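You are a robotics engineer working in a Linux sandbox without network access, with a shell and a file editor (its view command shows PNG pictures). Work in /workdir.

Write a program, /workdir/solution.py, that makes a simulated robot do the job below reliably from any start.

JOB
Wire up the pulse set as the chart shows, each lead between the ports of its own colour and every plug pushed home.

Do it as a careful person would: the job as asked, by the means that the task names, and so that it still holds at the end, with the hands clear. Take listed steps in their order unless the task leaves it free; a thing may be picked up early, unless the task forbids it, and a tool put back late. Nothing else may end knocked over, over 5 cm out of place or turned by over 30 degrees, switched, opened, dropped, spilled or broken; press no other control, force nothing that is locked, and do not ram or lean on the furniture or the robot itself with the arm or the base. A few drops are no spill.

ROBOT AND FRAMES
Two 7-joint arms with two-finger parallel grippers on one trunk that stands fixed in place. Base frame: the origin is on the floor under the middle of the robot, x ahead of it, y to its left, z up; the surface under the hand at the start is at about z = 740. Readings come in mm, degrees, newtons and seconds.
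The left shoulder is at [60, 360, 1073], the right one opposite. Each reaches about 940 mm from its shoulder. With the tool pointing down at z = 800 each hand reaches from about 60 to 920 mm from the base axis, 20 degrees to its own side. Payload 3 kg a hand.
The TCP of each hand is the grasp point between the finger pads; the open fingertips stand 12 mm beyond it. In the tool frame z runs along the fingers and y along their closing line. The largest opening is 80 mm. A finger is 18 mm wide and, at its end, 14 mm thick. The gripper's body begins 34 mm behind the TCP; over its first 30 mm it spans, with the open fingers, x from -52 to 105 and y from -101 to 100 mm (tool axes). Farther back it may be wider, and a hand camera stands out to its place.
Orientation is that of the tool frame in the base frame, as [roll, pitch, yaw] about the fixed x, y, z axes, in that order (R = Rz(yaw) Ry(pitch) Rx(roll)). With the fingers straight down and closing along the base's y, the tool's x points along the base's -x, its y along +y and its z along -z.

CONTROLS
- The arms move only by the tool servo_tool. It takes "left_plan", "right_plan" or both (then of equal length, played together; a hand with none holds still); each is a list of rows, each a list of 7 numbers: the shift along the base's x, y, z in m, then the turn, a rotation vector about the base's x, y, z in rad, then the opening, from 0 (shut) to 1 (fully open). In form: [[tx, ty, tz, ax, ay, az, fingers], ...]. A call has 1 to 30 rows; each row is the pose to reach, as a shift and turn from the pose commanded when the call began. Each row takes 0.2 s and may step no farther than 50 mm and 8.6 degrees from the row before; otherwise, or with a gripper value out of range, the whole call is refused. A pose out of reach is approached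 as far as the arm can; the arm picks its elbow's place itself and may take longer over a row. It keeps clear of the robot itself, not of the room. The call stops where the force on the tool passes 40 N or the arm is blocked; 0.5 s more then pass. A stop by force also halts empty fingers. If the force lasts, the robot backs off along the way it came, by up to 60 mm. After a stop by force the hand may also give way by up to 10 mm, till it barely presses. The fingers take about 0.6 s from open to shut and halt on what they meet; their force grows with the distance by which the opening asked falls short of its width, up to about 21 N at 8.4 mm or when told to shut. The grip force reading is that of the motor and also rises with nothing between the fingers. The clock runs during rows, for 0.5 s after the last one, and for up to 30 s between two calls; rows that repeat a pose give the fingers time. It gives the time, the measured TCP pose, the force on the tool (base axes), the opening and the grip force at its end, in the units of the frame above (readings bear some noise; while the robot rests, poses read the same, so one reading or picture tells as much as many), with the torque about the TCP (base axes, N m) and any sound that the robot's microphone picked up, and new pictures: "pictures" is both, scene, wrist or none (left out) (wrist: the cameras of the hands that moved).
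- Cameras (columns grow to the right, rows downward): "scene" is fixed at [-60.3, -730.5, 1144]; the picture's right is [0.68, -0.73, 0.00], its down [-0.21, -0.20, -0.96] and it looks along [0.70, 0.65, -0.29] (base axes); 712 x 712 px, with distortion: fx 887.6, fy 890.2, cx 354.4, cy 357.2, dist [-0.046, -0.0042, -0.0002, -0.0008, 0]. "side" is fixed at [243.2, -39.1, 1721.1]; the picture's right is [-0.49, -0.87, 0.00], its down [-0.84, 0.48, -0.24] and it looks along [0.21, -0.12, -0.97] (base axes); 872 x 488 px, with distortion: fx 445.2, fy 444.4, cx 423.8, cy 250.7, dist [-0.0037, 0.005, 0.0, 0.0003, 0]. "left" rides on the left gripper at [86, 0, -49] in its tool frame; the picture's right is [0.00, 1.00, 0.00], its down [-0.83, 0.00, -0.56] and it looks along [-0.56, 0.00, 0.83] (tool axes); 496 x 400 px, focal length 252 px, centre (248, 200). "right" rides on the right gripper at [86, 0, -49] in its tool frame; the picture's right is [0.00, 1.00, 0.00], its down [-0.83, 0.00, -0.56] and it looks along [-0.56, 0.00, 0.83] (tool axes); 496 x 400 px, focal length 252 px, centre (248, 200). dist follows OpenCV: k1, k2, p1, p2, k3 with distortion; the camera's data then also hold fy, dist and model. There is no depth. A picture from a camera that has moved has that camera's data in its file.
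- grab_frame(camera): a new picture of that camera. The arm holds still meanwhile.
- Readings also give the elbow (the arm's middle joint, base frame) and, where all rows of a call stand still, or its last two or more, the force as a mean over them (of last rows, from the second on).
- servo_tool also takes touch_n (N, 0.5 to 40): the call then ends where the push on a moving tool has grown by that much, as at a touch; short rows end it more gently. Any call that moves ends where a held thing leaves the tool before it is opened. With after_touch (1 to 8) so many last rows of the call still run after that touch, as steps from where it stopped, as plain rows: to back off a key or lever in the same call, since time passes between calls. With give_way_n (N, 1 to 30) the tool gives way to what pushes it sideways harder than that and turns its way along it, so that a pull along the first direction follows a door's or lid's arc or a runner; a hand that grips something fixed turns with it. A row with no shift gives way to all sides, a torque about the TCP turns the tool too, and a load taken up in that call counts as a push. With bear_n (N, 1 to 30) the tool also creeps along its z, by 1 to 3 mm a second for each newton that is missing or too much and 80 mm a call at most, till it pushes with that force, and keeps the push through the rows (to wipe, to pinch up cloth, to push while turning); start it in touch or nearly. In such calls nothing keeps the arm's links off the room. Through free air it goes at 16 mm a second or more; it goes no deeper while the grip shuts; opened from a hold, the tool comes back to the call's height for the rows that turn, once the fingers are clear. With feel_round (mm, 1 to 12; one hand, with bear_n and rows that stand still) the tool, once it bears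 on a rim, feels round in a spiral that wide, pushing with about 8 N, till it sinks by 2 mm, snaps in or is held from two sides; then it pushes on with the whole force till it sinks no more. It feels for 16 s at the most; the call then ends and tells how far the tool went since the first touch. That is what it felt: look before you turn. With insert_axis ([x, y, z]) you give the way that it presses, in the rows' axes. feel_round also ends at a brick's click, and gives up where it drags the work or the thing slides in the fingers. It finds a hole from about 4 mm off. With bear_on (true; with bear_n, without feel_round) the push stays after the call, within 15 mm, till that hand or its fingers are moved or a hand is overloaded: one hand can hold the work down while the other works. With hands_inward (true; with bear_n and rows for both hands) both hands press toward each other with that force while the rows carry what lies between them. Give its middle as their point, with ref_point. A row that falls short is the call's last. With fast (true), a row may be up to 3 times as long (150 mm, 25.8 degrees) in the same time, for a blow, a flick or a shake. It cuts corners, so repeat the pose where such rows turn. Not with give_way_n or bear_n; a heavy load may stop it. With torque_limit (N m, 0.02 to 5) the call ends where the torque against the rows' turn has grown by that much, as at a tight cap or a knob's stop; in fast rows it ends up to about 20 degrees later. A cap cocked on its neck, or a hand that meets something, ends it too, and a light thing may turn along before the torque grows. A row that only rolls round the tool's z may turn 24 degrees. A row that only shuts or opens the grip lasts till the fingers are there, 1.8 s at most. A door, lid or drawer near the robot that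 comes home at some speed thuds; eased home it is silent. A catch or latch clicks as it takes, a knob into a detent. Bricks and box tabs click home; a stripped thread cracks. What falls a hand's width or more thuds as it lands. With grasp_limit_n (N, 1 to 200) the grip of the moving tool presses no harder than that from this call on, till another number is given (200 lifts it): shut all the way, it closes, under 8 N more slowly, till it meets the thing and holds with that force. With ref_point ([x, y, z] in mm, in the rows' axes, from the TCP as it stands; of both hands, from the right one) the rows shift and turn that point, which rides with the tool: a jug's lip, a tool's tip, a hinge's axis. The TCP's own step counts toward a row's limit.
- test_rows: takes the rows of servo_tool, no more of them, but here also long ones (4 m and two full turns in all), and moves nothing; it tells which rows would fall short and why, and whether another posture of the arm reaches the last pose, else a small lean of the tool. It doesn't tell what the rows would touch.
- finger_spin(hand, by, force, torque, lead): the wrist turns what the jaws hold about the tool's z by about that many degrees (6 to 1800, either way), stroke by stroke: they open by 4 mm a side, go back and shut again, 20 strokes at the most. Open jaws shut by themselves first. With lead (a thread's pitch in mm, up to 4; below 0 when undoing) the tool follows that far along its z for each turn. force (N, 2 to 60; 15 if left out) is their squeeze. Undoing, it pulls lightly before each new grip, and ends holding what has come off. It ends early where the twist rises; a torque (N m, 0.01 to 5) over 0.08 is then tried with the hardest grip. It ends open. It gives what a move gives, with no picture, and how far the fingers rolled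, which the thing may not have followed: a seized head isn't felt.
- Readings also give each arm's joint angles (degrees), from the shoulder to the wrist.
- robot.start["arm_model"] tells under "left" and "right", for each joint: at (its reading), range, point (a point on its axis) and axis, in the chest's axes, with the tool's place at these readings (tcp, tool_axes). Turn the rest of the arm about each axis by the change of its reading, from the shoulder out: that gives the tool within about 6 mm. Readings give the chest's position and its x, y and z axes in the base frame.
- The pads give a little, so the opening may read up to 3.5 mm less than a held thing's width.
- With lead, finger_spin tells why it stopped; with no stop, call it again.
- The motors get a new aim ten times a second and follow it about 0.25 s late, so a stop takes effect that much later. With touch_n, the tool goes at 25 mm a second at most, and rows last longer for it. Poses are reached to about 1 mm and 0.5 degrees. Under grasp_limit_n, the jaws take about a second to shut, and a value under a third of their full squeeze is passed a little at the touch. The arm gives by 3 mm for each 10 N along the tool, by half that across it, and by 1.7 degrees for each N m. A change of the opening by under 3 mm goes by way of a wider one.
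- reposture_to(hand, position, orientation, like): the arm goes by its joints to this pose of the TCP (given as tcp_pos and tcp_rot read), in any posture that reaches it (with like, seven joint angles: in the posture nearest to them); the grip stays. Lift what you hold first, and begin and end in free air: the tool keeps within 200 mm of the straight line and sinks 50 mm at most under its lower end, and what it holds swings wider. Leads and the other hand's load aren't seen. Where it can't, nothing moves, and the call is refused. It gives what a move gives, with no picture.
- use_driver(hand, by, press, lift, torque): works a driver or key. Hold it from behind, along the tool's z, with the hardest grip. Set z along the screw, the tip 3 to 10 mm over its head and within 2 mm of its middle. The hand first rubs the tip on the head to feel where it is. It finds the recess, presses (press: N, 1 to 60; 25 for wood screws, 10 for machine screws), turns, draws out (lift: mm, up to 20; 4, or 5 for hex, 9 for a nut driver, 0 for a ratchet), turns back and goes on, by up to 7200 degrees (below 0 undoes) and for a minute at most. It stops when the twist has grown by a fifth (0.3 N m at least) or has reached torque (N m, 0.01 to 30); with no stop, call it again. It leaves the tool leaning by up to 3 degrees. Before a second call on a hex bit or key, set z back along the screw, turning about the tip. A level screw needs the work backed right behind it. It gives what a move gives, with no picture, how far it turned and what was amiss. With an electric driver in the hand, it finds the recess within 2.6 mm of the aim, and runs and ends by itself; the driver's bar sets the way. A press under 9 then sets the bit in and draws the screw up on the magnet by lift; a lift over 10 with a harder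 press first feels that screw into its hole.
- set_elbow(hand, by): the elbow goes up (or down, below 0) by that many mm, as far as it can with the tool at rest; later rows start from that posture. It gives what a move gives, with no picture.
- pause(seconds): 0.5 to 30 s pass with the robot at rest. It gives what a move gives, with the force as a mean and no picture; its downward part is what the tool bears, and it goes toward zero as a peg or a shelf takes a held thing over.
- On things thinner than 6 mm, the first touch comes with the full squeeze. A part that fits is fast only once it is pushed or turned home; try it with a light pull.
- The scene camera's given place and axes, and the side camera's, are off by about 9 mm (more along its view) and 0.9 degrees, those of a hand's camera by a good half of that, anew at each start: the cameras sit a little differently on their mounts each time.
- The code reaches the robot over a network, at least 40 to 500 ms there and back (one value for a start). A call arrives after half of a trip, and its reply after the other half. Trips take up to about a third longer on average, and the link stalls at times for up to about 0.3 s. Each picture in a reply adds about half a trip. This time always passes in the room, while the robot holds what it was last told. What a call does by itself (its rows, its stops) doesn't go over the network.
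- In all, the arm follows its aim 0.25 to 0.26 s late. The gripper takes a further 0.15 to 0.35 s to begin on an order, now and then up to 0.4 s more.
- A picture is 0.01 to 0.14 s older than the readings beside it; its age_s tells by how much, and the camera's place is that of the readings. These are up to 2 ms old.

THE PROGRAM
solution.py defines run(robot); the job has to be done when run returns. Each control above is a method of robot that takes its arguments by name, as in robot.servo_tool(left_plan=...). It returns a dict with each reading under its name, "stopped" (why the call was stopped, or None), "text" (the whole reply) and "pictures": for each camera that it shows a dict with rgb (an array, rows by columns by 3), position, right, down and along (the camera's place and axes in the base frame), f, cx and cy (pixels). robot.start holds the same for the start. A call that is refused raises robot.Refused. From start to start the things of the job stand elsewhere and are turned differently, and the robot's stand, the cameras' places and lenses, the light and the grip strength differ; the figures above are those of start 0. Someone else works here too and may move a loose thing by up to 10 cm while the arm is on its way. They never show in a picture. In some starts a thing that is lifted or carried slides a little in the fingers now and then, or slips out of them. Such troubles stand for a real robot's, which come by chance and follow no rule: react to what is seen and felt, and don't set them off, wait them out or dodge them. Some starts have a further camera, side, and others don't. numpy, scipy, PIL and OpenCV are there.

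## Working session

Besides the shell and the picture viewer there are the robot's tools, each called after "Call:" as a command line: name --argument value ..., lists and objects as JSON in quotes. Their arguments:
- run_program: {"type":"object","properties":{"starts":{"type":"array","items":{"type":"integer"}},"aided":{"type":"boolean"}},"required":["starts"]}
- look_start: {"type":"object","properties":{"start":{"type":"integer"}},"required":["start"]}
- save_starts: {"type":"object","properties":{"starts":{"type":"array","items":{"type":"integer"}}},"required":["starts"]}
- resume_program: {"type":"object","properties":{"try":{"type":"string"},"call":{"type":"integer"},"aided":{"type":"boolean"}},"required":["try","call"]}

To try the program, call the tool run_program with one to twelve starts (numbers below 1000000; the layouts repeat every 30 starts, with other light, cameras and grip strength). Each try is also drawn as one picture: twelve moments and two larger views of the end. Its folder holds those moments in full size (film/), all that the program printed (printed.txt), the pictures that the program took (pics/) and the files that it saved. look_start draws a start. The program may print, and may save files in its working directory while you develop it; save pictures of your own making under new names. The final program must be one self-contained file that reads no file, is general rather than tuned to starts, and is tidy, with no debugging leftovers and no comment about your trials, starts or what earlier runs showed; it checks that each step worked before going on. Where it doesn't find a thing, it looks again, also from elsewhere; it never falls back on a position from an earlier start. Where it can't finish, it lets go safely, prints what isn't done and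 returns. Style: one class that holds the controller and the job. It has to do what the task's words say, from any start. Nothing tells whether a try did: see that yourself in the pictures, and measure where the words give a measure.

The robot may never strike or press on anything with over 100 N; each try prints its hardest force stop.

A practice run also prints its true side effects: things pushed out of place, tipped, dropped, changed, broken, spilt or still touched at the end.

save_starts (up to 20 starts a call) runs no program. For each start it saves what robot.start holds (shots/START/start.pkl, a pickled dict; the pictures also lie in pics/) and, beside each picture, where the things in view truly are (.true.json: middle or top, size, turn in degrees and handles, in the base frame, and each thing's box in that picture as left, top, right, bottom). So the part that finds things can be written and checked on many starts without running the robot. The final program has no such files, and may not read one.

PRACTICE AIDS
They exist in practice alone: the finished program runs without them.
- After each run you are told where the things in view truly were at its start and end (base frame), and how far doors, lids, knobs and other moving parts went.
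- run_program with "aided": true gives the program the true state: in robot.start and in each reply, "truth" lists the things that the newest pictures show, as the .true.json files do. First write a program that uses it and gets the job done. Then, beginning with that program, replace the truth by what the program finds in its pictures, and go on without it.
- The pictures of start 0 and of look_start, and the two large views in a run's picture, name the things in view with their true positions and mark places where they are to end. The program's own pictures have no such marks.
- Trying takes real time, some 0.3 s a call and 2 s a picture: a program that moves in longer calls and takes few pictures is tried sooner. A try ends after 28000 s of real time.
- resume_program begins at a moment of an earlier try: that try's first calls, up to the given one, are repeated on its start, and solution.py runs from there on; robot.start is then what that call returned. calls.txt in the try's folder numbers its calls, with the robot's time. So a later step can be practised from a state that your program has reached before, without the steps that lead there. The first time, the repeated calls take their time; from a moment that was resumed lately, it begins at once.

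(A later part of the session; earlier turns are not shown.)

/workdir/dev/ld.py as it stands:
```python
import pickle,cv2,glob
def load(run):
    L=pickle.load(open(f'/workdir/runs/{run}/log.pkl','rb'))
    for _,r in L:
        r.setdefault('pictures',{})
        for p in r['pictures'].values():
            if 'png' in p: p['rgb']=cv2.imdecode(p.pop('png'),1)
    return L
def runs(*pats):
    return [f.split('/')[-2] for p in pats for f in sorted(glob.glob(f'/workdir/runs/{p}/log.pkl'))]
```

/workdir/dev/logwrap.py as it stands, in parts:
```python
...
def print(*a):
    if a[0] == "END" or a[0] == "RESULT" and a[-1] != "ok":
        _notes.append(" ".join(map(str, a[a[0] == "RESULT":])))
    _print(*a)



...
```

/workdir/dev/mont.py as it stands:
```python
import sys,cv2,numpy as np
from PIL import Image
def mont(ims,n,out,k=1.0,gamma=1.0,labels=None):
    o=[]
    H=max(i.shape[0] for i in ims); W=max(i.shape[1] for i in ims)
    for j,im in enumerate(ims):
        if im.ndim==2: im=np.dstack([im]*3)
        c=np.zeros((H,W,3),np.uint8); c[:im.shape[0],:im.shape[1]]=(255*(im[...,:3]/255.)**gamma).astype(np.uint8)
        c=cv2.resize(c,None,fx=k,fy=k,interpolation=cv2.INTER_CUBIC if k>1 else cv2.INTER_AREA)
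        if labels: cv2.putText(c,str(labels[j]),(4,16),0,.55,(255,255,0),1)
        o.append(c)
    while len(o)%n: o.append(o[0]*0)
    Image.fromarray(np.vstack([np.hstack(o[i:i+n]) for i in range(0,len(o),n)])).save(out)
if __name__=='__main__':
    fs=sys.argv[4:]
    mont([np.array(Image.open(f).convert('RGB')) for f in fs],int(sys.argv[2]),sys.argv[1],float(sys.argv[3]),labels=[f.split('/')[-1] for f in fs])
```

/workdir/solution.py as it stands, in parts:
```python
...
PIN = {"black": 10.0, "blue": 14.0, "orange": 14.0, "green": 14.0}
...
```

View /workdir/runs/052_start6012/film.png

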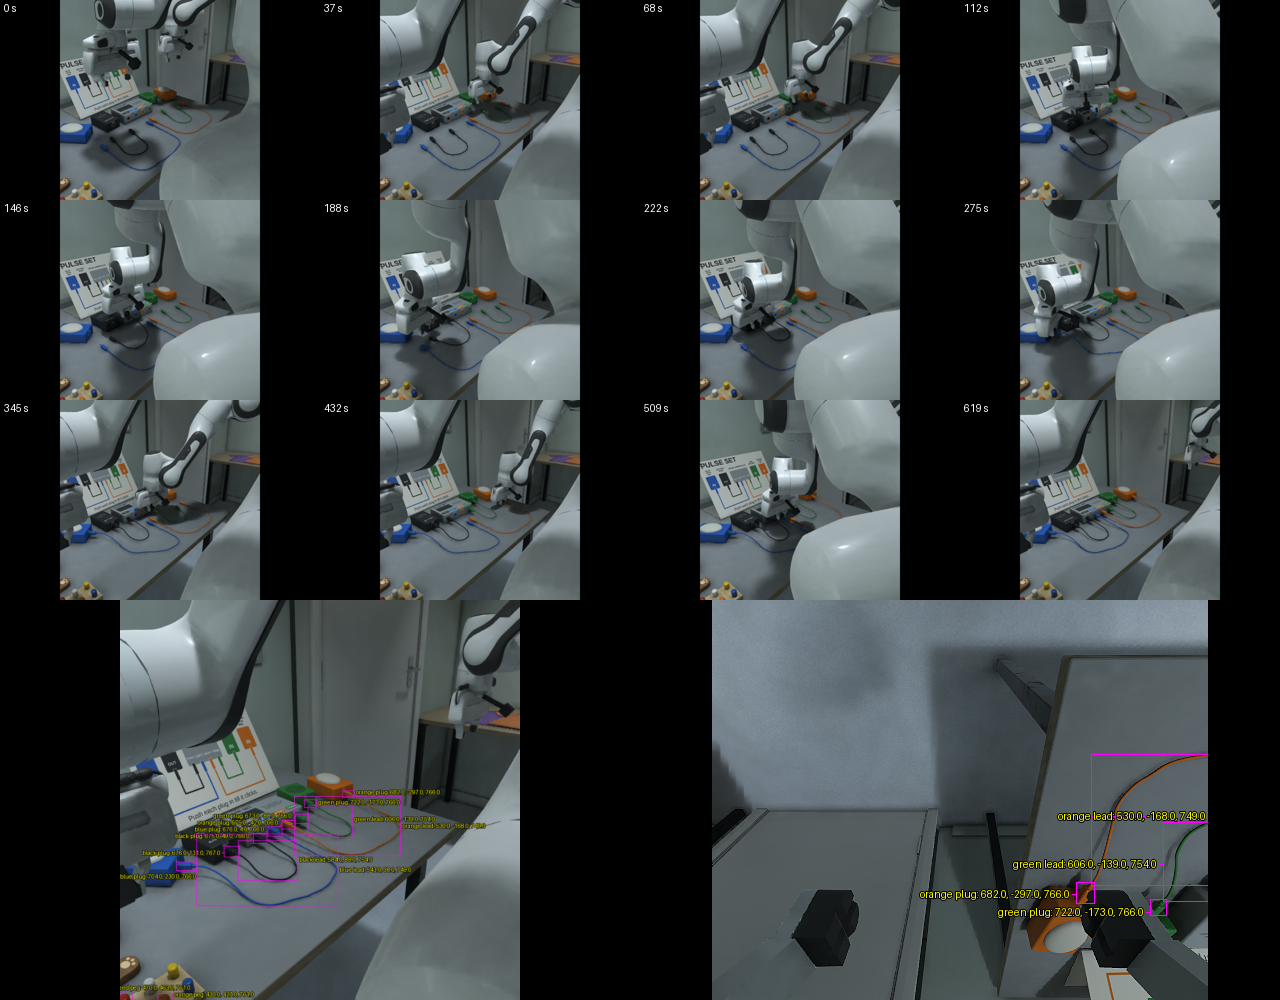

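Call:
run_program --starts '[6020,6021,6022,6023,6024,6025,6026,6027,6028,6029]'

```text
start 6020: the program ran to its end; ended at 675 s after 238 calls; force stops 0; side effects: none; picture: runs/053_start6020/film.png
truly, at the start (base frame, mm): black lead middle [375.0, 84.0, 745.0]; black plug middle [460.0, 27.0, 746.0], turned -98.0 degrees; black plug middle [473.0, 119.0, 746.0], turned -95.0 degrees; blue lead middle [418.0, 227.0, 742.0]; blue plug middle [558.0, 93.0, 746.0], turned -94.0 degrees; blue plug middle [575.0, 341.0, 746.0], turned -94.0 degrees; orange lead middle [353.0, -26.0, 742.0]; orange plug middle [544.0, 5.0, 746.0], turned -121.0 degrees; orange plug middle [416.0, -209.0, 746.0], turned -121.0 degrees; green lead middle [404.0, -115.0, 743.0]; green plug middle [491.0, -56.0, 746.0], turned -82.0 degrees; green plug middle [504.0, -148.0, 746.0], turned -82.0 degrees; tone speaker middle [656.0, -134.0, 765.0], turned -86.0 degrees; orange palm pad middle [704.0, -260.0, 770.0], turned -101.0 degrees; battery pack middle [666.0, 181.0, 763.0], turned -86.0 degrees; blue palm pad middle [712.0, 325.0, 770.0], turned -76.0 degrees
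truly, at the end (base frame, mm): black lead middle [512.0, 133.0, 754.0]; black plug middle [611.0, 100.0, 766.0], turned -94.0 degrees; black plug middle [594.0, 176.0, 766.0], turned -86.0 degrees; blue lead middle [478.0, 195.0, 749.0]; blue plug middle [610.0, 54.0, 766.0], turned -94.0 degrees; blue plug middle [639.0, 306.0, 766.0], turned -76.0 degrees; orange lead middle [470.0, -103.0, 749.0]; orange plug middle [606.0, 9.0, 766.0], turned -95.0 degrees; orange plug middle [628.0, -245.0, 766.0], turned -101.0 degrees; green lead middle [508.0, -87.0, 753.0]; green plug middle [603.0, -37.0, 766.0], turned -94.0 degrees; green plug middle [599.0, -138.0, 766.0], turned -86.0 degrees; white peg middle [370.0, 477.0, 761.0], turned 90.0 degrees; red peg middle [370.0, 513.0, 761.0], turned 90.0 degrees; yellow peg middle [370.0, 441.0, 761.0], turned 90.0 degrees; purple peg middle [370.0, 549.0, 761.0], turned 90.0 degrees

start 6021: the program ran to its end; ended at 672 s after 250 calls; force stops 0; side effects: none; picture: runs/053_start6021/film.png
truly, at the start (base frame, mm): black lead middle [520.0, 24.0, 743.0]; black plug middle [605.0, -34.0, 746.0], turned -98.0 degrees; black plug middle [617.0, 58.0, 746.0], turned -98.0 degrees; blue lead middle [448.0, 55.0, 742.0]; blue plug middle [563.0, -100.0, 746.0], turned -103.0 degrees; blue plug middle [620.0, 143.0, 746.0], turned -103.0 degrees; orange lead middle [462.0, -295.0, 742.0]; orange plug middle [588.0, -149.0, 746.0], turned -81.0 degrees; orange plug middle [628.0, -395.0, 746.0], turned -81.0 degrees; green lead middle [509.0, -296.0, 743.0]; green plug middle [571.0, -211.0, 746.0], turned -62.0 degrees; green plug middle [615.0, -293.0, 746.0], turned -62.0 degrees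; blue palm pad middle [764.0, 146.0, 770.0], turned -87.0 degrees; battery pack middle [754.0, 46.0, 763.0], turned -89.0 degrees; orange palm pad middle [749.0, -382.0, 770.0], turned -96.0 degrees; tone speaker middle [745.0, -282.0, 765.0], turned -90.0 degrees
truly, at the end (base frame, mm): black lead middle [584.0, -9.0, 754.0]; black plug middle [669.0, -55.0, 766.0], turned -80.0 degrees; black plug middle [679.0, 44.0, 766.0], turned -89.0 degrees; blue lead middle [537.0, 23.0, 749.0]; blue plug middle [679.0, -100.0, 766.0], turned -80.0 degrees; blue plug middle [688.0, 142.0, 766.0], turned -87.0 degrees; orange lead middle [530.0, -265.0, 749.0]; orange plug middle [686.0, -145.0, 766.0], turned -81.0 degrees; orange plug middle [674.0, -375.0, 766.0], turned -96.0 degrees; green lead middle [598.0, -241.0, 753.0]; green plug middle [694.0, -190.0, 766.0], turned -81.0 degrees; green plug middle [691.0, -281.0, 766.0], turned -90.0 degrees; green peg middle [430.0, 399.0, 761.0], turned 90.0 degrees; purple peg middle [470.0, 399.0, 761.0], turned 90.0 degrees; pink peg middle [430.0, 363.0, 761.0], turned 90.0 degrees; red peg middle [470.0, 363.0, 761.0], turned 90.0 degrees

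start 6022: the program ran to its end; ended at 657 s after 238 calls; force stops 0; side effects: none; picture: runs/053_start6022/film.png
truly, at the start (base frame, mm): black lead middle [353.0, -56.0, 743.0]; black plug middle [455.0, -69.0, 746.0], turned -71.0 degrees; black plug middle [425.0, 18.0, 746.0], turned -71.0 degrees; blue lead middle [429.0, 111.0, 743.0]; blue plug middle [543.0, -18.0, 746.0], turned -105.0 degrees; blue plug middle [606.0, 223.0, 746.0], turned -105.0 degrees; orange lead middle [363.0, -242.0, 742.0]; orange plug middle [503.0, -108.0, 746.0], turned -86.0 degrees; orange plug middle [519.0, -357.0, 746.0], turned -86.0 degrees; green lead middle [412.0, -193.0, 743.0]; green plug middle [509.0, -152.0, 746.0], turned -93.0 degrees; green plug middle [504.0, -245.0, 746.0], turned -93.0 degrees; orange palm pad middle [690.0, -342.0, 770.0], turned -86.0 degrees; battery pack middle [670.0, 96.0, 763.0], turned -85.0 degrees; tone speaker middle [656.0, -235.0, 765.0], turned -92.0 degrees; pulse controller middle [664.0, -63.0, 765.0], turned -86.0 degrees
truly, at the end (base frame, mm): black lead middle [504.0, 36.0, 753.0]; black plug middle [591.0, 2.0, 766.0], turned -86.0 degrees; black plug middle [597.0, 89.0, 766.0], turned -85.0 degrees; blue lead middle [481.0, 90.0, 749.0]; blue plug middle [597.0, -43.0, 766.0], turned -87.0 degrees; blue plug middle [662.0, 201.0, 766.0], turned -76.0 degrees; orange lead middle [462.0, -238.0, 749.0]; orange plug middle [599.0, -89.0, 766.0], turned -87.0 degrees; orange plug middle [615.0, -348.0, 766.0], turned -86.0 degrees; green lead middle [508.0, -185.0, 753.0]; green plug middle [602.0, -135.0, 766.0], turned -87.0 degrees; green plug middle [601.0, -233.0, 766.0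], turned -92.0 degrees; purple peg middle [370.0, 449.0, 761.0], turned 90.0 degrees; red peg middle [370.0, 413.0, 761.0], turned 90.0 degrees; green peg middle [330.0, 449.0, 761.0], turned 90.0 degrees; pink peg middle [330.0, 413.0, 761.0], turned 90.0 degrees

start 6023: the program ran to its end; ended at 692 s after 243 calls; force stops 0; side effects: none; picture: runs/053_start6023/film.png
truly, at the start (base frame, mm): black lead middle [437.0, 276.0, 743.0]; black plug middle [514.0, 208.0, 746.0], turned -104.0 degrees; black plug middle [538.0, 298.0, 746.0], turned -104.0 degrees; blue lead middle [373.0, 232.0, 742.0]; blue plug middle [530.0, 119.0, 746.0], turned -86.0 degrees; blue plug middle [511.0, 367.0, 746.0], turned -86.0 degrees; orange lead middle [383.0, -49.0, 742.0]; orange plug middle [536.0, 71.0, 746.0], turned -92.0 degrees; orange plug middle [527.0, -178.0, 746.0], turned -92.0 degrees; green lead middle [399.0, -43.0, 743.0]; green plug middle [485.0, 19.0, 746.0], turned -81.0 degrees; green plug middle [500.0, -73.0, 746.0], turned -81.0 degrees; orange palm pad middle [656.0, -189.0, 770.0], turned -87.0 degrees; tone speaker middle [675.0, -71.0, 765.0], turned -90.0 degrees; blue palm pad middle [666.0, 337.0, 770.0], turned -86.0 degrees; battery pack middle [656.0, 231.0, 763.0], turned -88.0 degrees
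truly, at the end (base frame, mm): black lead middle [484.0, 186.0, 754.0]; black plug middle [569.0, 144.0, 766.0], turned -87.0 degrees; black plug middle [582.0, 229.0, 766.0], turned -88.0 degrees; blue lead middle [432.0, 216.0, 749.0]; blue plug middle [573.0, 99.0, 766.0], turned -87.0 degrees; blue plug middle [589.0, 332.0, 766.0], turned -86.0 degrees; orange lead middle [432.0, -65.0, 749.0]; orange plug middle [575.0, 53.0, 766.0], turned -87.0 degrees; orange plug middle [584.0, -191.0, 766.0], turned -87.0 degrees; green lead middle [506.0, -45.0, 754.0]; green plug middle [577.0, 7.0, 766.0], turned -88.0 degrees; green plug middle [619.0, -70.0, 766.0], turned -91.0 degrees; yellow peg middle [370.0, 491.0, 761.0], turned 90.0 degrees; white peg middle [370.0, 527.0, 761.0], turned 90.0 degrees; blue peg middle [330.0, 491.0, 761.0], turned 90.0 degrees; red peg middle [370.0, 563.0, 761.0], turned 90.0 degrees

start 6024: the program ran to its end; ended at 629 s after 245 calls; force stops 0; side effects: none; picture: runs/053_start6024/film.png
truly, at the start (base frame, mm): black lead middle [470.0, 65.0, 743.0]; black plug middle [570.0, 39.0, 746.0], turned -78.0 degrees; black plug middle [551.0, 130.0, 746.0], turned -78.0 degrees; blue lead middle [399.0, 148.0, 742.0]; blue plug middle [524.0, 1.0, 746.0], turned -100.0 degrees; blue plug middle [566.0, 246.0, 746.0], turned -100.0 degrees; orange lead middle [463.0, -139.0, 742.0]; orange plug middle [628.0, -7.0, 746.0], turned -98.0 degrees; orange plug middle [591.0, -254.0, 746.0], turned -98.0 degrees; green lead middle [512.0, -161.0, 743.0]; green plug middle [597.0, -98.0, 746.0], turned -80.0 degrees; green plug middle [614.0, -190.0, 746.0], turned -80.0 degrees; battery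 pack middle [726.0, 135.0, 763.0], turned -88.0 degrees; blue palm pad middle [762.0, 262.0, 770.0], turned -89.0 degrees; pulse controller middle [730.0, -14.0, 765.0], turned -92.0 degrees; orange palm pad middle [705.0, -278.0, 770.0], turned -89.0 degrees
truly, at the end (base frame, mm): black lead middle [565.0, 91.0, 754.0]; black plug middle [662.0, 57.0, 766.0], turned -92.0 degrees; black plug middle [651.0, 132.0, 766.0], turned -88.0 degrees; blue lead middle [528.0, 141.0, 749.0]; blue plug middle [663.0, 11.0, 766.0], turned -92.0 degrees; blue plug middle [689.0, 260.0, 766.0], turned -89.0 degrees; orange lead middle [499.0, -175.0, 749.0]; orange plug middle [661.0, -35.0, 766.0], turned -92.0 degrees; orange plug middle [628.0, -279.0, 766.0], turned -89.0 degrees; green lead middle [566.0, -136.0, 753.0]; green plug middle [659.0, -81.0, 766.0], turned -92.0 degrees; green plug middle [657.0, -182.0, 766.0], turned -80.0 degrees; red peg middle [420.0, 463.0, 761.0], turned 90.0 degrees; purple peg middle [420.0, 499.0, 761.0], turned 90.0 degrees; pink peg middle [380.0, 463.0, 761.0], turned 90.0 degrees; green peg middle [380.0, 499.0, 761.0], turned 90.0 degrees

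start 6025: the program ran to its end; ended at 664 s after 237 calls; force stops 0; side effects: none; picture: runs/053_start6025/film.png
truly, at the start (base frame, mm): black lead middle [429.0, 79.0, 743.0]; black plug middle [500.0, 5.0, 746.0], turned -110.0 degrees; black plug middle [531.0, 92.0, 746.0], turned -110.0 degrees; blue lead middle [339.0, 132.0, 742.0]; blue plug middle [412.0, -47.0, 746.0], turned -118.0 degrees; blue plug middle [529.0, 173.0, 746.0], turned -118.0 degrees; orange lead middle [333.0, -235.0, 742.0]; orange plug middle [479.0, -108.0, 746.0], turned -89.0 degrees; orange plug middle [484.0, -357.0, 746.0], turned -89.0 degrees; green lead middle [406.0, -200.0, 743.0]; green plug middle [507.0, -169.0, 746.0], turned -99.0 degrees; green plug middle [492.0, -261.0, 746.0], turned -99.0 degrees; blue palm pad middle [654.0, 194.0, 770.0], turned -89.0 degrees; battery pack middle [670.0, 96.0, 763.0], turned -87.0 degrees; orange palm pad middle [679.0, -352.0, 770.0], turned -89.0 degrees; tone speaker middle [636.0, -238.0, 765.0], turned -96.0 degrees
truly, at the end (base frame, mm): black lead middle [509.0, 43.0, 754.0]; black plug middle [606.0, -2.0, 766.0], turned -95.0 degrees; black plug middle [595.0, 92.0, 766.0], turned -87.0 degrees; blue lead middle [442.0, 71.0, 749.0]; blue plug middle [604.0, -48.0, 766.0], turned -95.0 degrees; blue plug middle [578.0, 191.0, 766.0], turned -89.0 degrees; orange lead middle [455.0, -231.0, 749.0]; orange plug middle [600.0, -94.0, 766.0], turned -95.0 degrees; orange plug middle [602.0, -354.0, 766.0], turned -89.0 degrees; green lead middle [496.0, -176.0, 754.0]; green plug middle [596.0, -140.0, 766.0], turned -95.0 degrees; green plug middle [581.0, -233.0, 766.0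], turned -96.0 degrees; purple peg middle [370.0, 449.0, 761.0], turned 90.0 degrees; red peg middle [370.0, 413.0, 761.0], turned 90.0 degrees; green peg middle [330.0, 449.0, 761.0], turned 90.0 degrees; pink peg middle [330.0, 413.0, 761.0], turned 90.0 degrees

start 6026: the program ran to its end; ended at 678 s after 240 calls; force stops 0; side effects: none; picture: runs/053_start6026/film.png
truly, at the start (base frame, mm): black lead middle [592.0, 184.0, 743.0]; black plug middle [694.0, 167.0, 746.0], turned -73.0 degrees; black plug middle [667.0, 256.0, 746.0], turned -73.0 degrees; blue lead middle [484.0, 212.0, 742.0]; blue plug middle [637.0, 93.0, 746.0], turned -88.0 degrees; blue plug middle [628.0, 342.0, 746.0], turned -88.0 degrees; orange lead middle [474.0, -107.0, 742.0]; orange plug middle [591.0, 47.0, 746.0], turned -77.0 degrees; orange plug middle [646.0, -196.0, 746.0], turned -77.0 degrees; green lead middle [583.0, -44.0, 743.0]; green plug middle [680.0, -1.0, 746.0], turned -92.0 degrees; green plug middle [677.0, -94.0, 746.0], turned -92.0 degrees; orange palm pad middle [830.0, -204.0, 770.0], turned -101.0 degrees; blue peg middle [480.0, 491.0, 761.0], turned 90.0 degrees; yellow peg middle [520.0, 491.0, 761.0], turned 90.0 degrees; tone speaker middle [801.0, -81.0, 765.0], turned -86.0 degrees
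truly, at the end (base frame, mm): black lead middle [679.0, 191.0, 754.0]; black plug middle [780.0, 148.0, 766.0], turned -90.0 degrees; black plug middle [759.0, 239.0, 767.0], turned -95.0 degrees; blue lead middle [614.0, 213.0, 749.0]; blue plug middle [782.0, 102.0, 766.0], turned -91.0 degrees; blue plug middle [743.0, 350.0, 766.0], turned -79.0 degrees; orange lead middle [620.0, -64.0, 749.0]; orange plug middle [782.0, 56.0, 766.0], turned -91.0 degrees; orange plug middle [755.0, -190.0, 766.0], turned -101.0 degrees; green lead middle [673.0, -30.0, 753.0]; green plug middle [781.0, 10.0, 766.0], turned -91.0 degrees; green plug middle [749.0, -83.0, 766.0], turned -86.0 degrees; blue peg middle [480.0, 491.0, 761.0], turned 90.0 degrees; orange peg middle [480.0, 527.0, 761.0], turned 90.0 degrees; yellow peg middle [520.0, 491.0, 761.0], turned 90.0 degrees; pink peg middle [480.0, 563.0, 761.0], turned 90.0 degrees

start 6027: the program ran to its end; ended at 633 s after 236 calls; force stops 0; side effects: none; picture: runs/053_start6027/film.png
truly, at the start (base frame, mm): black lead middle [442.0, 201.0, 743.0]; black plug middle [524.0, 138.0, 746.0], turned -101.0 degrees; black plug middle [541.0, 230.0, 746.0], turned -101.0 degrees; blue lead middle [382.0, 245.0, 742.0]; blue plug middle [495.0, 88.0, 746.0], turned -105.0 degrees; blue plug middle [557.0, 329.0, 746.0], turned -105.0 degrees; orange lead middle [433.0, -67.0, 742.0]; orange plug middle [581.0, 57.0, 746.0], turned -90.0 degrees; orange plug middle [581.0, -192.0, 746.0], turned -90.0 degrees; green lead middle [463.0, -68.0, 743.0]; green plug middle [536.0, 9.0, 746.0], turned -70.0 degrees; green plug middle [568.0, -78.0, 746.0], turned -70.0 degrees; yellow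 peg middle [420.0, 491.0, 761.0], turned 90.0 degrees; blue peg middle [380.0, 491.0, 761.0], turned 90.0 degrees; white peg middle [420.0, 527.0, 761.0], turned 90.0 degrees; orange peg middle [380.0, 527.0, 761.0], turned 90.0 degrees
truly, at the end (base frame, mm): black lead middle [527.0, 194.0, 754.0]; black plug middle [616.0, 150.0, 766.0], turned -90.0 degrees; black plug middle [621.0, 238.0, 767.0], turned -87.0 degrees; blue lead middle [474.0, 221.0, 749.0]; blue plug middle [617.0, 104.0, 766.0], turned -91.0 degrees; blue plug middle [627.0, 358.0, 766.0], turned -75.0 degrees; orange lead middle [498.0, -69.0, 749.0]; orange plug middle [617.0, 58.0, 766.0], turned -91.0 degrees; orange plug middle [674.0, -188.0, 766.0], turned -98.0 degrees; green lead middle [549.0, -38.0, 753.0]; green plug middle [616.0, 12.0, 766.0], turned -91.0 degrees; green plug middle [665.0, -64.0, 766.0], turned -94.0 degrees; yellow peg middle [420.0, 491.0, 761.0], turned 90.0 degrees; blue peg middle [380.0, 491.0, 761.0], turned 90.0 degrees; white peg middle [420.0, 527.0, 761.0], turned 90.0 degrees; orange peg middle [380.0, 527.0, 761.0], turned 90.0 degrees

start 6028: the program ran to its end; ended at 740 s after 240 calls; force stops 0; side effects: none; picture: runs/053_start6028/film.png
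truly, at the start (base frame, mm): black lead middle [402.0, -73.0, 745.0]; black plug middle [490.0, -122.0, 746.0], turned -89.0 degrees; black plug middle [499.0, -28.0, 746.0], turned -89.0 degrees; blue lead middle [388.0, 15.0, 743.0]; blue plug middle [554.0, -82.0, 747.0], turned -80.0 degrees; blue plug middle [515.0, 164.0, 746.0], turned -81.0 degrees; orange lead middle [413.0, -193.0, 743.0]; orange plug middle [595.0, -127.0, 746.0], turned -110.0 degrees; orange plug middle [509.0, -361.0, 746.0], turned -110.0 degrees; green lead middle [495.0, -238.0, 743.0]; green plug middle [597.0, -209.0, 746.0], turned -100.0 degrees; green plug middle [581.0, -300.0, 746.0], turned -100.0 degrees; yellow peg middle [420.0, 291.0, 761.0], turned 90.0 degrees; battery pack middle [716.0, 49.0, 763.0], turned -83.0 degrees; blue palm pad middle [731.0, 173.0, 770.0], turned -70.0 degrees; blue peg middle [380.0, 291.0, 761.0], turned 90.0 degrees
truly, at the end (base frame, mm): black lead middle [546.0, -3.0, 754.0]; black plug middle [633.0, -42.0, 766.0], turned -89.0 degrees; black plug middle [642.0, 39.0, 766.0], turned -83.0 degrees; blue lead middle [501.0, 4.0, 749.0]; blue plug middle [635.0, -88.0, 766.0], turned -89.0 degrees; blue plug middle [659.0, 146.0, 766.0], turned -70.0 degrees; orange lead middle [501.0, -242.0, 749.0]; orange plug middle [636.0, -134.0, 766.0], turned -89.0 degrees; orange plug middle [653.0, -387.0, 766.0], turned -93.0 degrees; green lead middle [564.0, -229.0, 753.0]; green plug middle [637.0, -180.0, 766.0], turned -89.0 degrees; green plug middle [676.0, -256.0, 766.0], turned -94.0 degrees; purple peg middle [420.0, 399.0, 761.0], turned 90.0 degrees; green peg middle [380.0, 399.0, 761.0], turned 90.0 degrees; red peg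 middle [420.0, 363.0, 761.0], turned 90.0 degrees; pink peg middle [380.0, 363.0, 761.0], turned 90.0 degrees

start 6029: the program ran to its end; ended at 613 s after 238 calls; force stops 0; side effects: none; picture: runs/053_start6029/film.png
truly, at the start (base frame, mm): black lead middle [361.0, 103.0, 743.0]; black plug middle [458.0, 66.0, 746.0], turned -84.0 degrees; black plug middle [449.0, 158.0, 746.0], turned -84.0 degrees; blue lead middle [282.0, 185.0, 742.0]; blue plug middle [385.0, 21.0, 746.0], turned -108.0 degrees; blue plug middle [461.0, 258.0, 746.0], turned -108.0 degrees; orange lead middle [335.0, -189.0, 742.0]; orange plug middle [461.0, -43.0, 746.0], turned -81.0 degrees; orange plug middle [501.0, -289.0, 746.0], turned -81.0 degrees; green lead middle [332.0, -129.0, 743.0]; green plug middle [430.0, -90.0, 746.0], turned -95.0 degrees; green plug middle [423.0, -183.0, 746.0], turned -95.0 degrees; battery pack middle [588.0, 148.0, 763.0], turned -90.0 degrees; blue palm pad middle [636.0, 268.0, 770.0], turned -81.0 degrees; pulse controller middle [588.0, -22.0, 765.0], turned -93.0 degrees; tone speaker middle [578.0, -181.0, 765.0], turned -86.0 degrees
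truly, at the end (base frame, mm): black lead middle [429.0, 99.0, 754.0]; black plug middle [525.0, 51.0, 766.0], turned -93.0 degrees; black plug middle [514.0, 148.0, 766.0], turned -90.0 degrees; blue lead middle [396.0, 145.0, 749.0]; blue plug middle [524.0, 4.0, 766.0], turned -93.0 degrees; blue plug middle [562.0, 255.0, 766.0], turned -81.0 degrees; orange lead middle [395.0, -172.0, 749.0]; orange plug middle [522.0, -41.0, 766.0], turned -94.0 degrees; orange plug middle [562.0, -291.0, 766.0], turned -103.0 degrees; green lead middle [429.0, -138.0, 753.0]; green plug middle [519.0, -87.0, 766.0], turned -94.0 degrees; green plug middle [525.0, -184.0, 766.0], turned -86.0 degrees; bear arm middle [393.0, 450.0, 748.0], turned -86.0 degrees; red peg middle [320.0, 463.0, 761.0], turned 90.0 degrees; purple peg middle [320.0, 499.0, 761.0], turned 90.0 degrees; white peg middle [320.0, 427.0, 761.0], turned 90.0 degrees
```

Call:
run_program --starts '[6030,6031,6032,6033,6034,6035,6036,6037,6038,6039]'

```text
start 6030: the program ran to its end; ended at 583 s after 237 calls; force stops 0; side effects: none; picture: runs/054_start6030/film.png
truly, at the start (base frame, mm): black lead middle [455.0, 14.0, 743.0]; black plug middle [534.0, -53.0, 746.0], turned -103.0 degrees; black plug middle [556.0, 38.0, 746.0], turned -103.0 degrees; blue lead middle [342.0, 54.0, 742.0]; blue plug middle [465.0, -95.0, 746.0], turned -101.0 degrees; blue plug middle [511.0, 149.0, 746.0], turned -101.0 degrees; orange lead middle [399.0, -288.0, 742.0]; orange plug middle [531.0, -146.0, 746.0], turned -83.0 degrees; orange plug middle [561.0, -394.0, 746.0], turned -83.0 degrees; green lead middle [392.0, -270.0, 743.0]; green plug middle [472.0, -200.0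, 746.0], turned -75.0 degrees; green plug middle [495.0, -290.0, 746.0], turned -75.0 degrees; blue palm pad middle [717.0, 164.0, 770.0], turned -80.0 degrees; battery pack middle [678.0, 46.0, 763.0], turned -92.0 degrees; tone speaker middle [625.0, -274.0, 765.0], turned -100.0 degrees; orange palm pad middle [700.0, -404.0, 770.0], turned -94.0 degrees
truly, at the end (base frame, mm): black lead middle [514.0, -5.0, 753.0]; black plug middle [606.0, -52.0, 766.0], turned -83.0 degrees; black plug middle [602.0, 49.0, 766.0], turned -92.0 degrees; blue lead middle [480.0, 30.0, 749.0]; blue plug middle [613.0, -97.0, 766.0], turned -84.0 degrees; blue plug middle [641.0, 150.0, 766.0], turned -80.0 degrees; orange lead middle [473.0, -276.0, 749.0]; orange plug middle [618.0, -143.0, 766.0], turned -84.0 degrees; orange plug middle [625.0, -399.0, 766.0], turned -94.0 degrees; green lead middle [505.0, -209.0, 754.0]; green plug middle [623.0, -189.0, 766.0], turned -84.0 degrees; green plug middle [569.0, -264.0, 766.0], turned -100.0 degrees; purple peg middle [370.0, 399.0, 761.0], turned 90.0 degrees; green peg middle [330.0, 399.0, 761.0], turned 90.0 degrees; red peg middle [370.0, 363.0, 761.0], turned 90.0 degrees; bear board middle [470.0, 590.0, 754.0], turned -90.0 degrees

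start 6031: the program ran to its end; ended at 704 s after 274 calls; force stops 0; side effects: none; picture: runs/054_start6031/film.png
truly, at the start (base frame, mm): black lead middle [404.0, -25.0, 743.0]; black plug middle [499.0, -66.0, 746.0], turned -87.0 degrees; black plug middle [494.0, 27.0, 746.0], turned -87.0 degrees; blue lead middle [455.0, 106.0, 743.0]; blue plug middle [581.0, -41.0, 746.0], turned -99.0 degrees; blue plug middle [621.0, 205.0, 746.0], turned -99.0 degrees; orange lead middle [385.0, -258.0, 742.0]; orange plug middle [506.0, -108.0, 746.0], turned -79.0 degrees; orange plug middle [555.0, -352.0, 746.0], turned -79.0 degrees; green lead middle [496.0, -92.0, 743.0]; green plug middle [601.0, -83.0, 746.0], turned -112.0 degrees; green plug middle [567.0, -170.0, 746.0], turned -112.0 degrees; blue palm pad middle [780.0, 213.0, 770.0], turned -82.0 degrees; battery pack middle [712.0, 104.0, 763.0], turned -87.0 degrees; orange palm pad middle [711.0, -348.0, 770.0], turned -100.0 degrees; tone speaker middle [737.0, -238.0, 765.0], turned -92.0 degrees
truly, at the end (base frame, mm): black lead middle [562.0, 41.0, 755.0]; black plug middle [667.0, 0.0, 767.0], turned -83.0 degrees; black plug middle [637.0, 98.0, 766.0], turned -86.0 degrees; blue lead middle [555.0, 53.0, 749.0]; blue plug middle [675.0, -46.0, 766.0], turned -83.0 degrees; blue plug middle [706.0, 201.0, 766.0], turned -82.0 degrees; orange lead middle [509.0, -216.0, 749.0]; orange plug middle [680.0, -91.0, 766.0], turned -84.0 degrees; orange plug middle [635.0, -334.0, 766.0], turned -100.0 degrees; green lead middle [594.0, -181.0, 752.0]; green plug middle [686.0, -137.0, 766.0], turned -83.0 degrees; green plug middle [686.0, -237.0, 766.0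], turned -93.0 degrees; purple peg middle [420.0, 449.0, 761.0], turned 90.0 degrees; green peg middle [380.0, 449.0, 761.0], turned 90.0 degrees; red peg middle [420.0, 413.0, 761.0], turned 90.0 degrees; pink peg middle [380.0, 413.0, 761.0], turned 90.0 degrees
black lead, controller end: the plug has to be gripped anew

start 6032: the program ran to its end; ended at 644 s after 238 calls; force stops 0; side effects: none; picture: runs/054_start6032/film.png
truly, at the start (base frame, mm): black lead middle [489.0, 41.0, 743.0]; black plug middle [586.0, 6.0, 746.0], turned -83.0 degrees; black plug middle [575.0, 98.0, 746.0], turned -83.0 degrees; blue lead middle [412.0, 74.0, 741.0]; blue plug middle [541.0, -69.0, 746.0], turned -98.0 degrees; blue plug middle [575.0, 177.0, 746.0], turned -98.0 degrees; orange lead middle [466.0, -211.0, 742.0]; orange plug middle [631.0, -89.0, 746.0], turned -99.0 degrees; orange plug middle [593.0, -335.0, 746.0], turned -99.0 degrees; green lead middle [519.0, -234.0, 743.0]; green plug middle [577.0, -146.0, 746.0], turned -60.0 degrees; green plug middle [624.0, -226.0, 746.0], turned -60.0 degrees; blue palm pad middle [752.0, 211.0, 770.0], turned -69.0 degrees; battery pack middle [750.0, 84.0, 763.0], turned -91.0 degrees; yellow peg middle [470.0, 341.0, 761.0], turned 90.0 degrees; blue peg middle [430.0, 341.0, 761.0], turned 90.0 degrees
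truly, at the end (base frame, mm): black lead middle [587.0, 42.0, 754.0]; black plug middle [680.0, -4.0, 766.0], turned -95.0 degrees; black plug middle [676.0, 84.0, 766.0], turned -91.0 degrees; blue lead middle [530.0, 56.0, 749.0]; blue plug middle [678.0, -50.0, 766.0], turned -95.0 degrees; blue plug middle [681.0, 182.0, 766.0], turned -69.0 degrees; orange lead middle [534.0, -235.0, 749.0]; orange plug middle [674.0, -96.0, 766.0], turned -95.0 degrees; orange plug middle [683.0, -346.0, 766.0], turned -88.0 degrees; green lead middle [592.0, -187.0, 753.0]; green plug middle [670.0, -142.0, 766.0], turned -95.0 degrees; green plug middle [699.0, -228.0, 766.0], turned -96.0 degrees; green peg middle [430.0, 449.0, 761.0], turned 90.0 degrees; purple peg middle [470.0, 449.0, 761.0], turned 90.0 degrees; pink peg middle [430.0, 413.0, 761.0], turned 90.0 degrees; red peg middle [470.0, 413.0, 761.0], turned 90.0 degrees

start 6033: the program ran to its end; ended at 727 s after 278 calls; force stops 0; side effects: none; picture: runs/054_start6033/film.png
truly, at the start (base frame, mm): black lead middle [504.0, 5.0, 744.0]; black plug middle [604.0, -23.0, 746.0], turned -79.0 degrees; black plug middle [585.0, 69.0, 746.0], turned -78.0 degrees; blue lead middle [528.0, 109.0, 742.0]; blue plug middle [683.0, -8.0, 746.0], turned -87.0 degrees; blue plug middle [670.0, 241.0, 746.0], turned -87.0 degrees; orange lead middle [533.0, -167.0, 742.0]; orange plug middle [681.0, -43.0, 746.0], turned -90.0 degrees; orange plug middle [681.0, -292.0, 746.0], turned -90.0 degrees; green lead middle [598.0, -186.0, 743.0]; green plug middle [700.0, -159.0, 746.0], turned -101.0 degrees; green plug middle [682.0, -250.0, 746.0], turned -101.0 degrees; blue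 palm pad middle [806.0, 263.0, 770.0], turned -67.0 degrees; battery pack middle [825.0, 131.0, 763.0], turned -86.0 degrees; yellow peg middle [520.0, 391.0, 761.0], turned 90.0 degrees; blue peg middle [480.0, 391.0, 761.0], turned 90.0 degrees
truly, at the end (base frame, mm): black lead middle [662.0, 84.0, 754.0]; black plug middle [756.0, 44.0, 767.0], turned -94.0 degrees; black plug middle [752.0, 126.0, 766.0], turned -86.0 degrees; blue lead middle [595.0, 103.0, 749.0]; blue plug middle [753.0, -1.0, 766.0], turned -97.0 degrees; blue plug middle [735.0, 232.0, 766.0], turned -67.0 degrees; orange lead middle [593.0, -182.0, 749.0]; orange plug middle [748.0, -47.0, 766.0], turned -97.0 degrees; orange plug middle [728.0, -307.0, 766.0], turned -81.0 degrees; green lead middle [652.0, -143.0, 753.0]; green plug middle [742.0, -92.0, 766.0], turned -97.0 degrees; green plug middle [747.0, -191.0, 766.0], turned -83.0 degrees; pink peg middle [480.0, 463.0, 761.0], turned 90.0 degrees; green peg middle [480.0, 499.0, 761.0], turned 90.0 degrees; orange peg middle [480.0, 427.0, 761.0], turned 90.0 degrees; red peg middle [520.0, 463.0, 761.0], turned 90.0 degrees
black lead, controller end: the plug has slid in the fingers

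start 6034: the program ran to its end; ended at 680 s after 274 calls; force stops 0; side effects: none; picture: runs/054_start6034/film.png
truly, at the start (base frame, mm): black lead middle [363.0, 151.0, 743.0]; black plug middle [453.0, 101.0, 746.0], turned -92.0 degrees; black plug middle [457.0, 194.0, 746.0], turned -92.0 degrees; blue lead middle [317.0, 129.0, 743.0]; blue plug middle [495.0, 57.0, 746.0], turned -79.0 degrees; blue plug middle [421.0, 293.0, 746.0], turned -72.0 degrees; orange lead middle [313.0, -100.0, 743.0]; orange plug middle [473.0, 4.0, 746.0], turned -94.0 degrees; orange plug middle [447.0, -242.0, 746.0], turned -97.0 degrees; green lead middle [299.0, 23.0, 745.0]; green plug middle [391.0, 71.0, 746.0], turned -92.0 degrees; green plug middle [396.0, -23.0, 746.0], turned -90.0 degrees; blue palm pad middle [615.0, 302.0, 770.0], turned -90.0 degrees; tone speaker middle [618.0, -135.0, 765.0], turned -94.0 degrees; orange palm pad middle [654.0, -255.0, 770.0], turned -96.0 degrees; battery pack middle [589.0, 197.0, 763.0], turned -80.0 degrees
truly, at the end (base frame, mm): black lead middle [440.0, 129.0, 753.0]; black plug middle [544.0, 99.0, 766.0], turned -93.0 degrees; black plug middle [516.0, 183.0, 766.0], turned -80.0 degrees; blue lead middle [396.0, 158.0, 749.0]; blue plug middle [542.0, 53.0, 766.0], turned -94.0 degrees; blue plug middle [540.0, 303.0, 766.0], turned -90.0 degrees; orange lead middle [416.0, -97.0, 749.0]; orange plug middle [538.0, 7.0, 766.0], turned -95.0 degrees; orange plug middle [577.0, -248.0, 766.0], turned -96.0 degrees; green lead middle [457.0, -89.0, 753.0]; green plug middle [534.0, -38.0, 766.0], turned -95.0 degrees; green plug middle [565.0, -133.0, 766.0], turned -94.0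 degrees; bear body middle [508.0, 504.0, 754.0], turned -82.0 degrees; blue palm pad middle [619.0, 303.0, 770.0], turned -90.0 degrees; orange palm pad middle [656.0, -256.0, 770.0], turned -95.0 degrees; battery pack middle [591.0, 197.0, 763.0], turned -80.0 degrees
blue lead, controller end: the plug was hemmed in
black lead, controller end: something lay on the plug or beside it

start 6035: the program ran to its end; ended at 661 s after 244 calls; force stops 0; side effects: none; picture: runs/054_start6035/film.png
truly, at the start (base frame, mm): black lead middle [459.0, 201.0, 743.0]; black plug middle [531.0, 127.0, 746.0], turned -109.0 degrees; black plug middle [562.0, 215.0, 746.0], turned -109.0 degrees; blue lead middle [367.0, 131.0, 742.0]; blue plug middle [541.0, 47.0, 746.0], turned -76.0 degrees; blue plug middle [479.0, 288.0, 746.0], turned -76.0 degrees; orange lead middle [406.0, -138.0, 742.0]; orange plug middle [546.0, -5.0, 746.0], turned -87.0 degrees; orange plug middle [561.0, -254.0, 746.0], turned -87.0 degrees; green lead middle [523.0, -65.0, 743.0]; green plug middle [620.0, -23.0, 746.0], turned -93.0 degrees; green plug middle [615.0, -116.0, 746.0], turned -93.0 degrees; tone speaker middle [715.0, -130.0, 765.0], turned -84.0 degrees; orange palm pad middle [713.0, -236.0, 770.0], turned -96.0 degrees; battery pack middle [709.0, 183.0, 763.0], turned -91.0 degrees; yellow peg middle [420.0, 441.0, 761.0], turned 90.0 degrees
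truly, at the end (base frame, mm): black lead middle [561.0, 137.0, 753.0]; black plug middle [667.0, 101.0, 766.0], turned -94.0 degrees; black plug middle [636.0, 184.0, 766.0], turned -91.0 degrees; blue lead middle [549.0, 185.0, 749.0]; blue plug middle [666.0, 55.0, 766.0], turned -95.0 degrees; blue plug middle [727.0, 303.0, 766.0], turned -81.0 degrees; orange lead middle [501.0, -106.0, 749.0]; orange plug middle [662.0, 10.0, 766.0], turned -95.0 degrees; orange plug middle [637.0, -228.0, 766.0], turned -96.0 degrees; green lead middle [566.0, -87.0, 753.0]; green plug middle [659.0, -36.0, 766.0], turned -95.0 degrees; green plug middle [659.0, -136.0, 766.0], turned -84.0 degrees; white peg middle [420.0, 477.0, 761.0], turned 90.0 degrees; red peg middle [420.0, 513.0, 761.0], turned 90.0 degrees; yellow peg middle [420.0, 441.0, 761.0], turned 90.0 degrees; orange peg middle [380.0, 477.0, 761.0], turned 90.0 degrees

start 6036: the program ran to its end; ended at 632 s after 250 calls; force stops 0; side effects: none; picture: runs/054_start6036/film.png
truly, at the start (base frame, mm): black lead middle [501.0, 174.0, 743.0]; black plug middle [588.0, 119.0, 746.0], turned -95.0 degrees; black plug middle [597.0, 212.0, 746.0], turned -95.0 degrees; blue lead middle [451.0, 138.0, 742.0]; blue plug middle [624.0, 51.0, 746.0], turned -77.0 degrees; blue plug middle [566.0, 293.0, 746.0], turned -77.0 degrees; orange lead middle [437.0, -116.0, 742.0]; orange plug middle [579.0, 15.0, 746.0], turned -87.0 degrees; orange plug middle [591.0, -233.0, 746.0], turned -87.0 degrees; green lead middle [512.0, -122.0, 743.0]; green plug middle [609.0, -81.0, 746.0], turned -94.0 degrees; green plug middle [604.0, -174.0, 746.0], turned -94.0 degrees;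 yellow peg middle [470.0, 441.0, 761.0], turned 90.0 degrees; blue peg middle [430.0, 441.0, 761.0], turned 90.0 degrees; white peg middle [470.0, 477.0, 761.0], turned 90.0 degrees; orange palm pad middle [762.0, -243.0, 770.0], turned -105.0 degrees
truly, at the end (base frame, mm): black lead middle [587.0, 152.0, 754.0]; black plug middle [670.0, 90.0, 766.0], turned -89.0 degrees; black plug middle [681.0, 196.0, 766.0], turned -102.0 degrees; blue lead middle [525.0, 164.0, 749.0]; blue plug middle [673.0, 44.0, 766.0], turned -89.0 degrees; blue plug middle [672.0, 301.0, 766.0], turned -86.0 degrees; orange lead middle [531.0, -103.0, 749.0]; orange plug middle [674.0, -1.0, 766.0], turned -89.0 degrees; orange plug middle [689.0, -223.0, 766.0], turned -106.0 degrees; green lead middle [592.0, -95.0, 754.0]; green plug middle [674.0, -48.0, 766.0], turned -89.0 degrees; green plug middle [696.0, -130.0, 766.0], turned -90.0 degrees; orange peg middle [430.0, 477.0, 761.0], turned 90.0 degrees; pink peg middle [430.0, 513.0, 761.0], turned 90.0 degrees; blue peg middle [430.0, 441.0, 761.0], turned 90.0 degrees; white peg middle [470.0, 477.0, 761.0], turned 90.0 degrees

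start 6037: the program ran to its end; ended at 611 s after 244 calls; force stops 0; side effects: none; picture: runs/054_start6037/film.png
truly, at the start (base frame, mm): black lead middle [481.0, 104.0, 743.0]; black plug middle [563.0, 40.0, 746.0], turned -101.0 degrees; black plug middle [581.0, 131.0, 746.0], turned -101.0 degrees; blue lead middle [372.0, 47.0, 742.0]; blue plug middle [540.0, -49.0, 746.0], turned -80.0 degrees; blue plug middle [495.0, 196.0, 746.0], turned -80.0 degrees; orange lead middle [459.0, -207.0, 742.0]; orange plug middle [612.0, -90.0, 746.0], turned -93.0 degrees; orange plug middle [601.0, -338.0, 746.0], turned -93.0 degrees; green lead middle [516.0, -220.0, 743.0]; green plug middle [603.0, -160.0, 746.0], turned -82.0 degrees; green plug middle [616.0, -253.0, 746.0], turned -82.0 degrees; orange palm pad middle [717.0, -341.0, 770.0], turned -95.0 degrees; battery pack middle [725.0, 87.0, 763.0], turned -92.0 degrees; blue palm pad middle [727.0, 206.0, 770.0], turned -84.0 degrees; tone speaker middle [731.0, -224.0, 765.0], turned -83.0 degrees
truly, at the end (base frame, mm): black lead middle [558.0, 48.0, 754.0]; black plug middle [647.0, 3.0, 766.0], turned -87.0 degrees; black plug middle [651.0, 90.0, 766.0], turned -93.0 degrees; blue lead middle [502.0, 69.0, 749.0]; blue plug middle [652.0, -43.0, 766.0], turned -87.0 degrees; blue plug middle [650.0, 196.0, 766.0], turned -83.0 degrees; orange lead middle [499.0, -209.0, 749.0]; orange plug middle [654.0, -88.0, 766.0], turned -87.0 degrees; orange plug middle [642.0, -335.0, 766.0], turned -95.0 degrees; green lead middle [572.0, -193.0, 753.0]; green plug middle [656.0, -134.0, 766.0], turned -88.0 degrees; green plug middle [674.0, -230.0, 766.0],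 turned -84.0 degrees; purple peg middle [420.0, 449.0, 761.0], turned 90.0 degrees; green peg middle [380.0, 449.0, 761.0], turned 90.0 degrees; red peg middle [420.0, 413.0, 761.0], turned 90.0 degrees; pink peg middle [380.0, 413.0, 761.0], turned 90.0 degrees

start 6038: the program ran to its end; ended at 656 s after 279 calls; force stops 0; side effects: none; picture: runs/054_start6038/film.png
truly, at the start (base frame, mm): black lead middle [434.0, 152.0, 743.0]; black plug middle [520.0, 95.0, 746.0], turned -97.0 degrees; black plug middle [531.0, 188.0, 746.0], turned -97.0 degrees; blue lead middle [324.0, 129.0, 743.0]; blue plug middle [464.0, -5.0, 746.0], turned -92.0 degrees; blue plug middle [480.0, 244.0, 746.0], turned -94.0 degrees; orange lead middle [371.0, -76.0, 742.0]; orange plug middle [560.0, -34.0, 746.0], turned -118.0 degrees; orange plug middle [444.0, -254.0, 746.0], turned -118.0 degrees; green lead middle [440.0, -162.0, 743.0]; green plug middle [520.0, -93.0, 746.0], turned -76.0 degrees; green plug middle [543.0, -184.0, 746.0], turned -76.0 degrees; orange palm pad middle [660.0, -289.0, 770.0], turned -96.0 degrees; tone speaker middle [659.0, -179.0, 765.0], turned -98.0 degrees; battery pack middle [675.0, 144.0, 763.0], turned -87.0 degrees; blue palm pad middle [667.0, 265.0, 770.0], turned -85.0 degrees
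truly, at the end (base frame, mm): black lead middle [511.0, 94.0, 754.0]; black plug middle [602.0, 54.0, 766.0], turned -87.0 degrees; black plug middle [601.0, 140.0, 767.0], turned -87.0 degrees; blue lead middle [452.0, 135.0, 749.0]; blue plug middle [606.0, 8.0, 766.0], turned -87.0 degrees; blue plug middle [592.0, 260.0, 766.0], turned -86.0 degrees; orange lead middle [452.0, -131.0, 748.0]; orange plug middle [608.0, -37.0, 766.0], turned -88.0 degrees; orange plug middle [582.0, -282.0, 766.0], turned -96.0 degrees; green lead middle [512.0, -123.0, 754.0]; green plug middle [610.0, -83.0, 766.0], turned -88.0 degrees; green plug middle [602.0, -171.0, 766.0], turned -98.0 degrees; purple peg middle [370.0, 499.0, 761.0], turned 90.0 degrees; red peg middle [370.0, 463.0, 761.0], turned 90.0 degrees; white peg middle [370.0, 427.0, 761.0], turned 90.0 degrees; bear arm middle [443.0, 450.0, 748.0], turned -86.0 degrees
blue lead, controller end: something lay on the plug or beside it
blue lead, controller end: the plug has to be gripped anew

start 6039: the program ran to its end; ended at 865 s after 283 calls; force stops 0; side effects: none; picture: runs/054_start6039/film.png
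truly, at the start (base frame, mm): black lead middle [391.0, -38.0, 744.0]; black plug middle [492.0, -59.0, 746.0], turned -75.0 degrees; black plug middle [467.0, 31.0, 746.0], turned -75.0 degrees; blue lead middle [414.0, 76.0, 742.0]; blue plug middle [576.0, -28.0, 746.0], turned -83.0 degrees; blue plug middle [545.0, 219.0, 746.0], turned -83.0 degrees; orange lead middle [368.0, -291.0, 742.0]; orange plug middle [509.0, -159.0, 746.0], turned -87.0 degrees; orange plug middle [522.0, -408.0, 746.0], turned -87.0 degrees; green lead middle [443.0, -280.0, 743.0]; green plug middle [517.0, -205.0, 746.0], turned -70.0 degrees; green plug middle [548.0, -292.0, 746.0], turned -70.0 degrees; orange palm pad middle [698.0, -399.0, 770.0], turned -89.0 degrees; yellow peg middle [370.0, 291.0, 761.0], turned 90.0 degrees; tone speaker middle [656.0, -289.0, 765.0], turned -86.0 degrees; blue peg middle [330.0, 291.0, 761.0], turned 90.0 degrees
truly, at the end (base frame, mm): black lead middle [527.0, -23.0, 757.0]; black plug middle [621.0, -53.0, 766.0], turned -88.0 degrees; black plug middle [612.0, 39.0, 766.0], turned -89.0 degrees; blue lead middle [463.0, 41.0, 749.0]; blue plug middle [624.0, -99.0, 766.0], turned -88.0 degrees; blue plug middle [594.0, 150.0, 766.0], turned -80.0 degrees; orange lead middle [478.0, -288.0, 749.0]; orange plug middle [626.0, -145.0, 766.0], turned -88.0 degrees; orange plug middle [623.0, -401.0, 766.0], turned -89.0 degrees; green lead middle [521.0, -240.0, 753.0]; green plug middle [627.0, -191.0, 766.0], turned -88.0 degrees; green plug middle [599.0, -294.0, 766.0], turned -85.0 degrees; purple peg middle [370.0, 399.0, 761.0], turned 90.0 degrees; green peg middle [330.0, 399.0, 761.0], turned 90.0 degrees; red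 peg middle [370.0, 363.0, 761.0], turned 90.0 degrees; bear board middle [470.0, 590.0, 754.0], turned -90.0 degrees
blue lead, controller end: the plug was hemmed in
blue lead, controller end: no loose plug lies where one was seen
```

```bash
cd /workdir; md5sum solution.py runs/054_start6039/solution.py; cd dev; OMP_NUM_THREADS=1 python3 - <<'E'
from an import *
import json
size={}
for f in glob.glob('/workdir/shots/70[01]*/**/*.true.json',recursive=True):
    d=json.load(open(f))
    for t in (d if isinstance(d,list) else d.get('things',[])):
        if 'size' in t: size[t['name']]=t['size']
for box,c,b,p in (('blue palm pad','blue',(619,303),(540,303)),('orange palm pad','orange',(656,-256),(577,-248)),('battery pack','black',(591,197),(516,183))):
    d=np.hypot(b[0]-p[0],b[1]-p[1])
    print(box,size[box],'nose-to-face gap %.1f'%(d-size[box][1]/2+(PIN[c]/2-6)-15))
ims=[];lab=[]
for s in (6031,6033,6038,6039):
    fs=sorted(f for f in glob.glob(f'/workdir/runs/054_start{s}/pics/*.png'))[-3:]
    for f in fs:
        im=cv2.imread(f)[...,::-1].astype(float); im=(255*np.clip(im/np.percentile(im,99),0,1)**.7).astype(np.uint8)
        ims.append(im[40:340,48:448].copy()); lab.append(f'{s} '+f.split('/')[-1])
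mont(ims,3,'m.png',1,1,lab)
E
```

```text
90df257f5243fe45afa152c0520d1613  solution.py
90df257f5243fe45afa152c0520d1613  runs/054_start6039/solution.py
blue palm pad [82.0, 130.0, 60.0] nose-to-face gap 0.0
orange palm pad [82.0, 130.0, 60.0] nose-to-face gap 0.4
battery pack [74.0, 120.0, 46.0] nose-to-face gap 0.3
```

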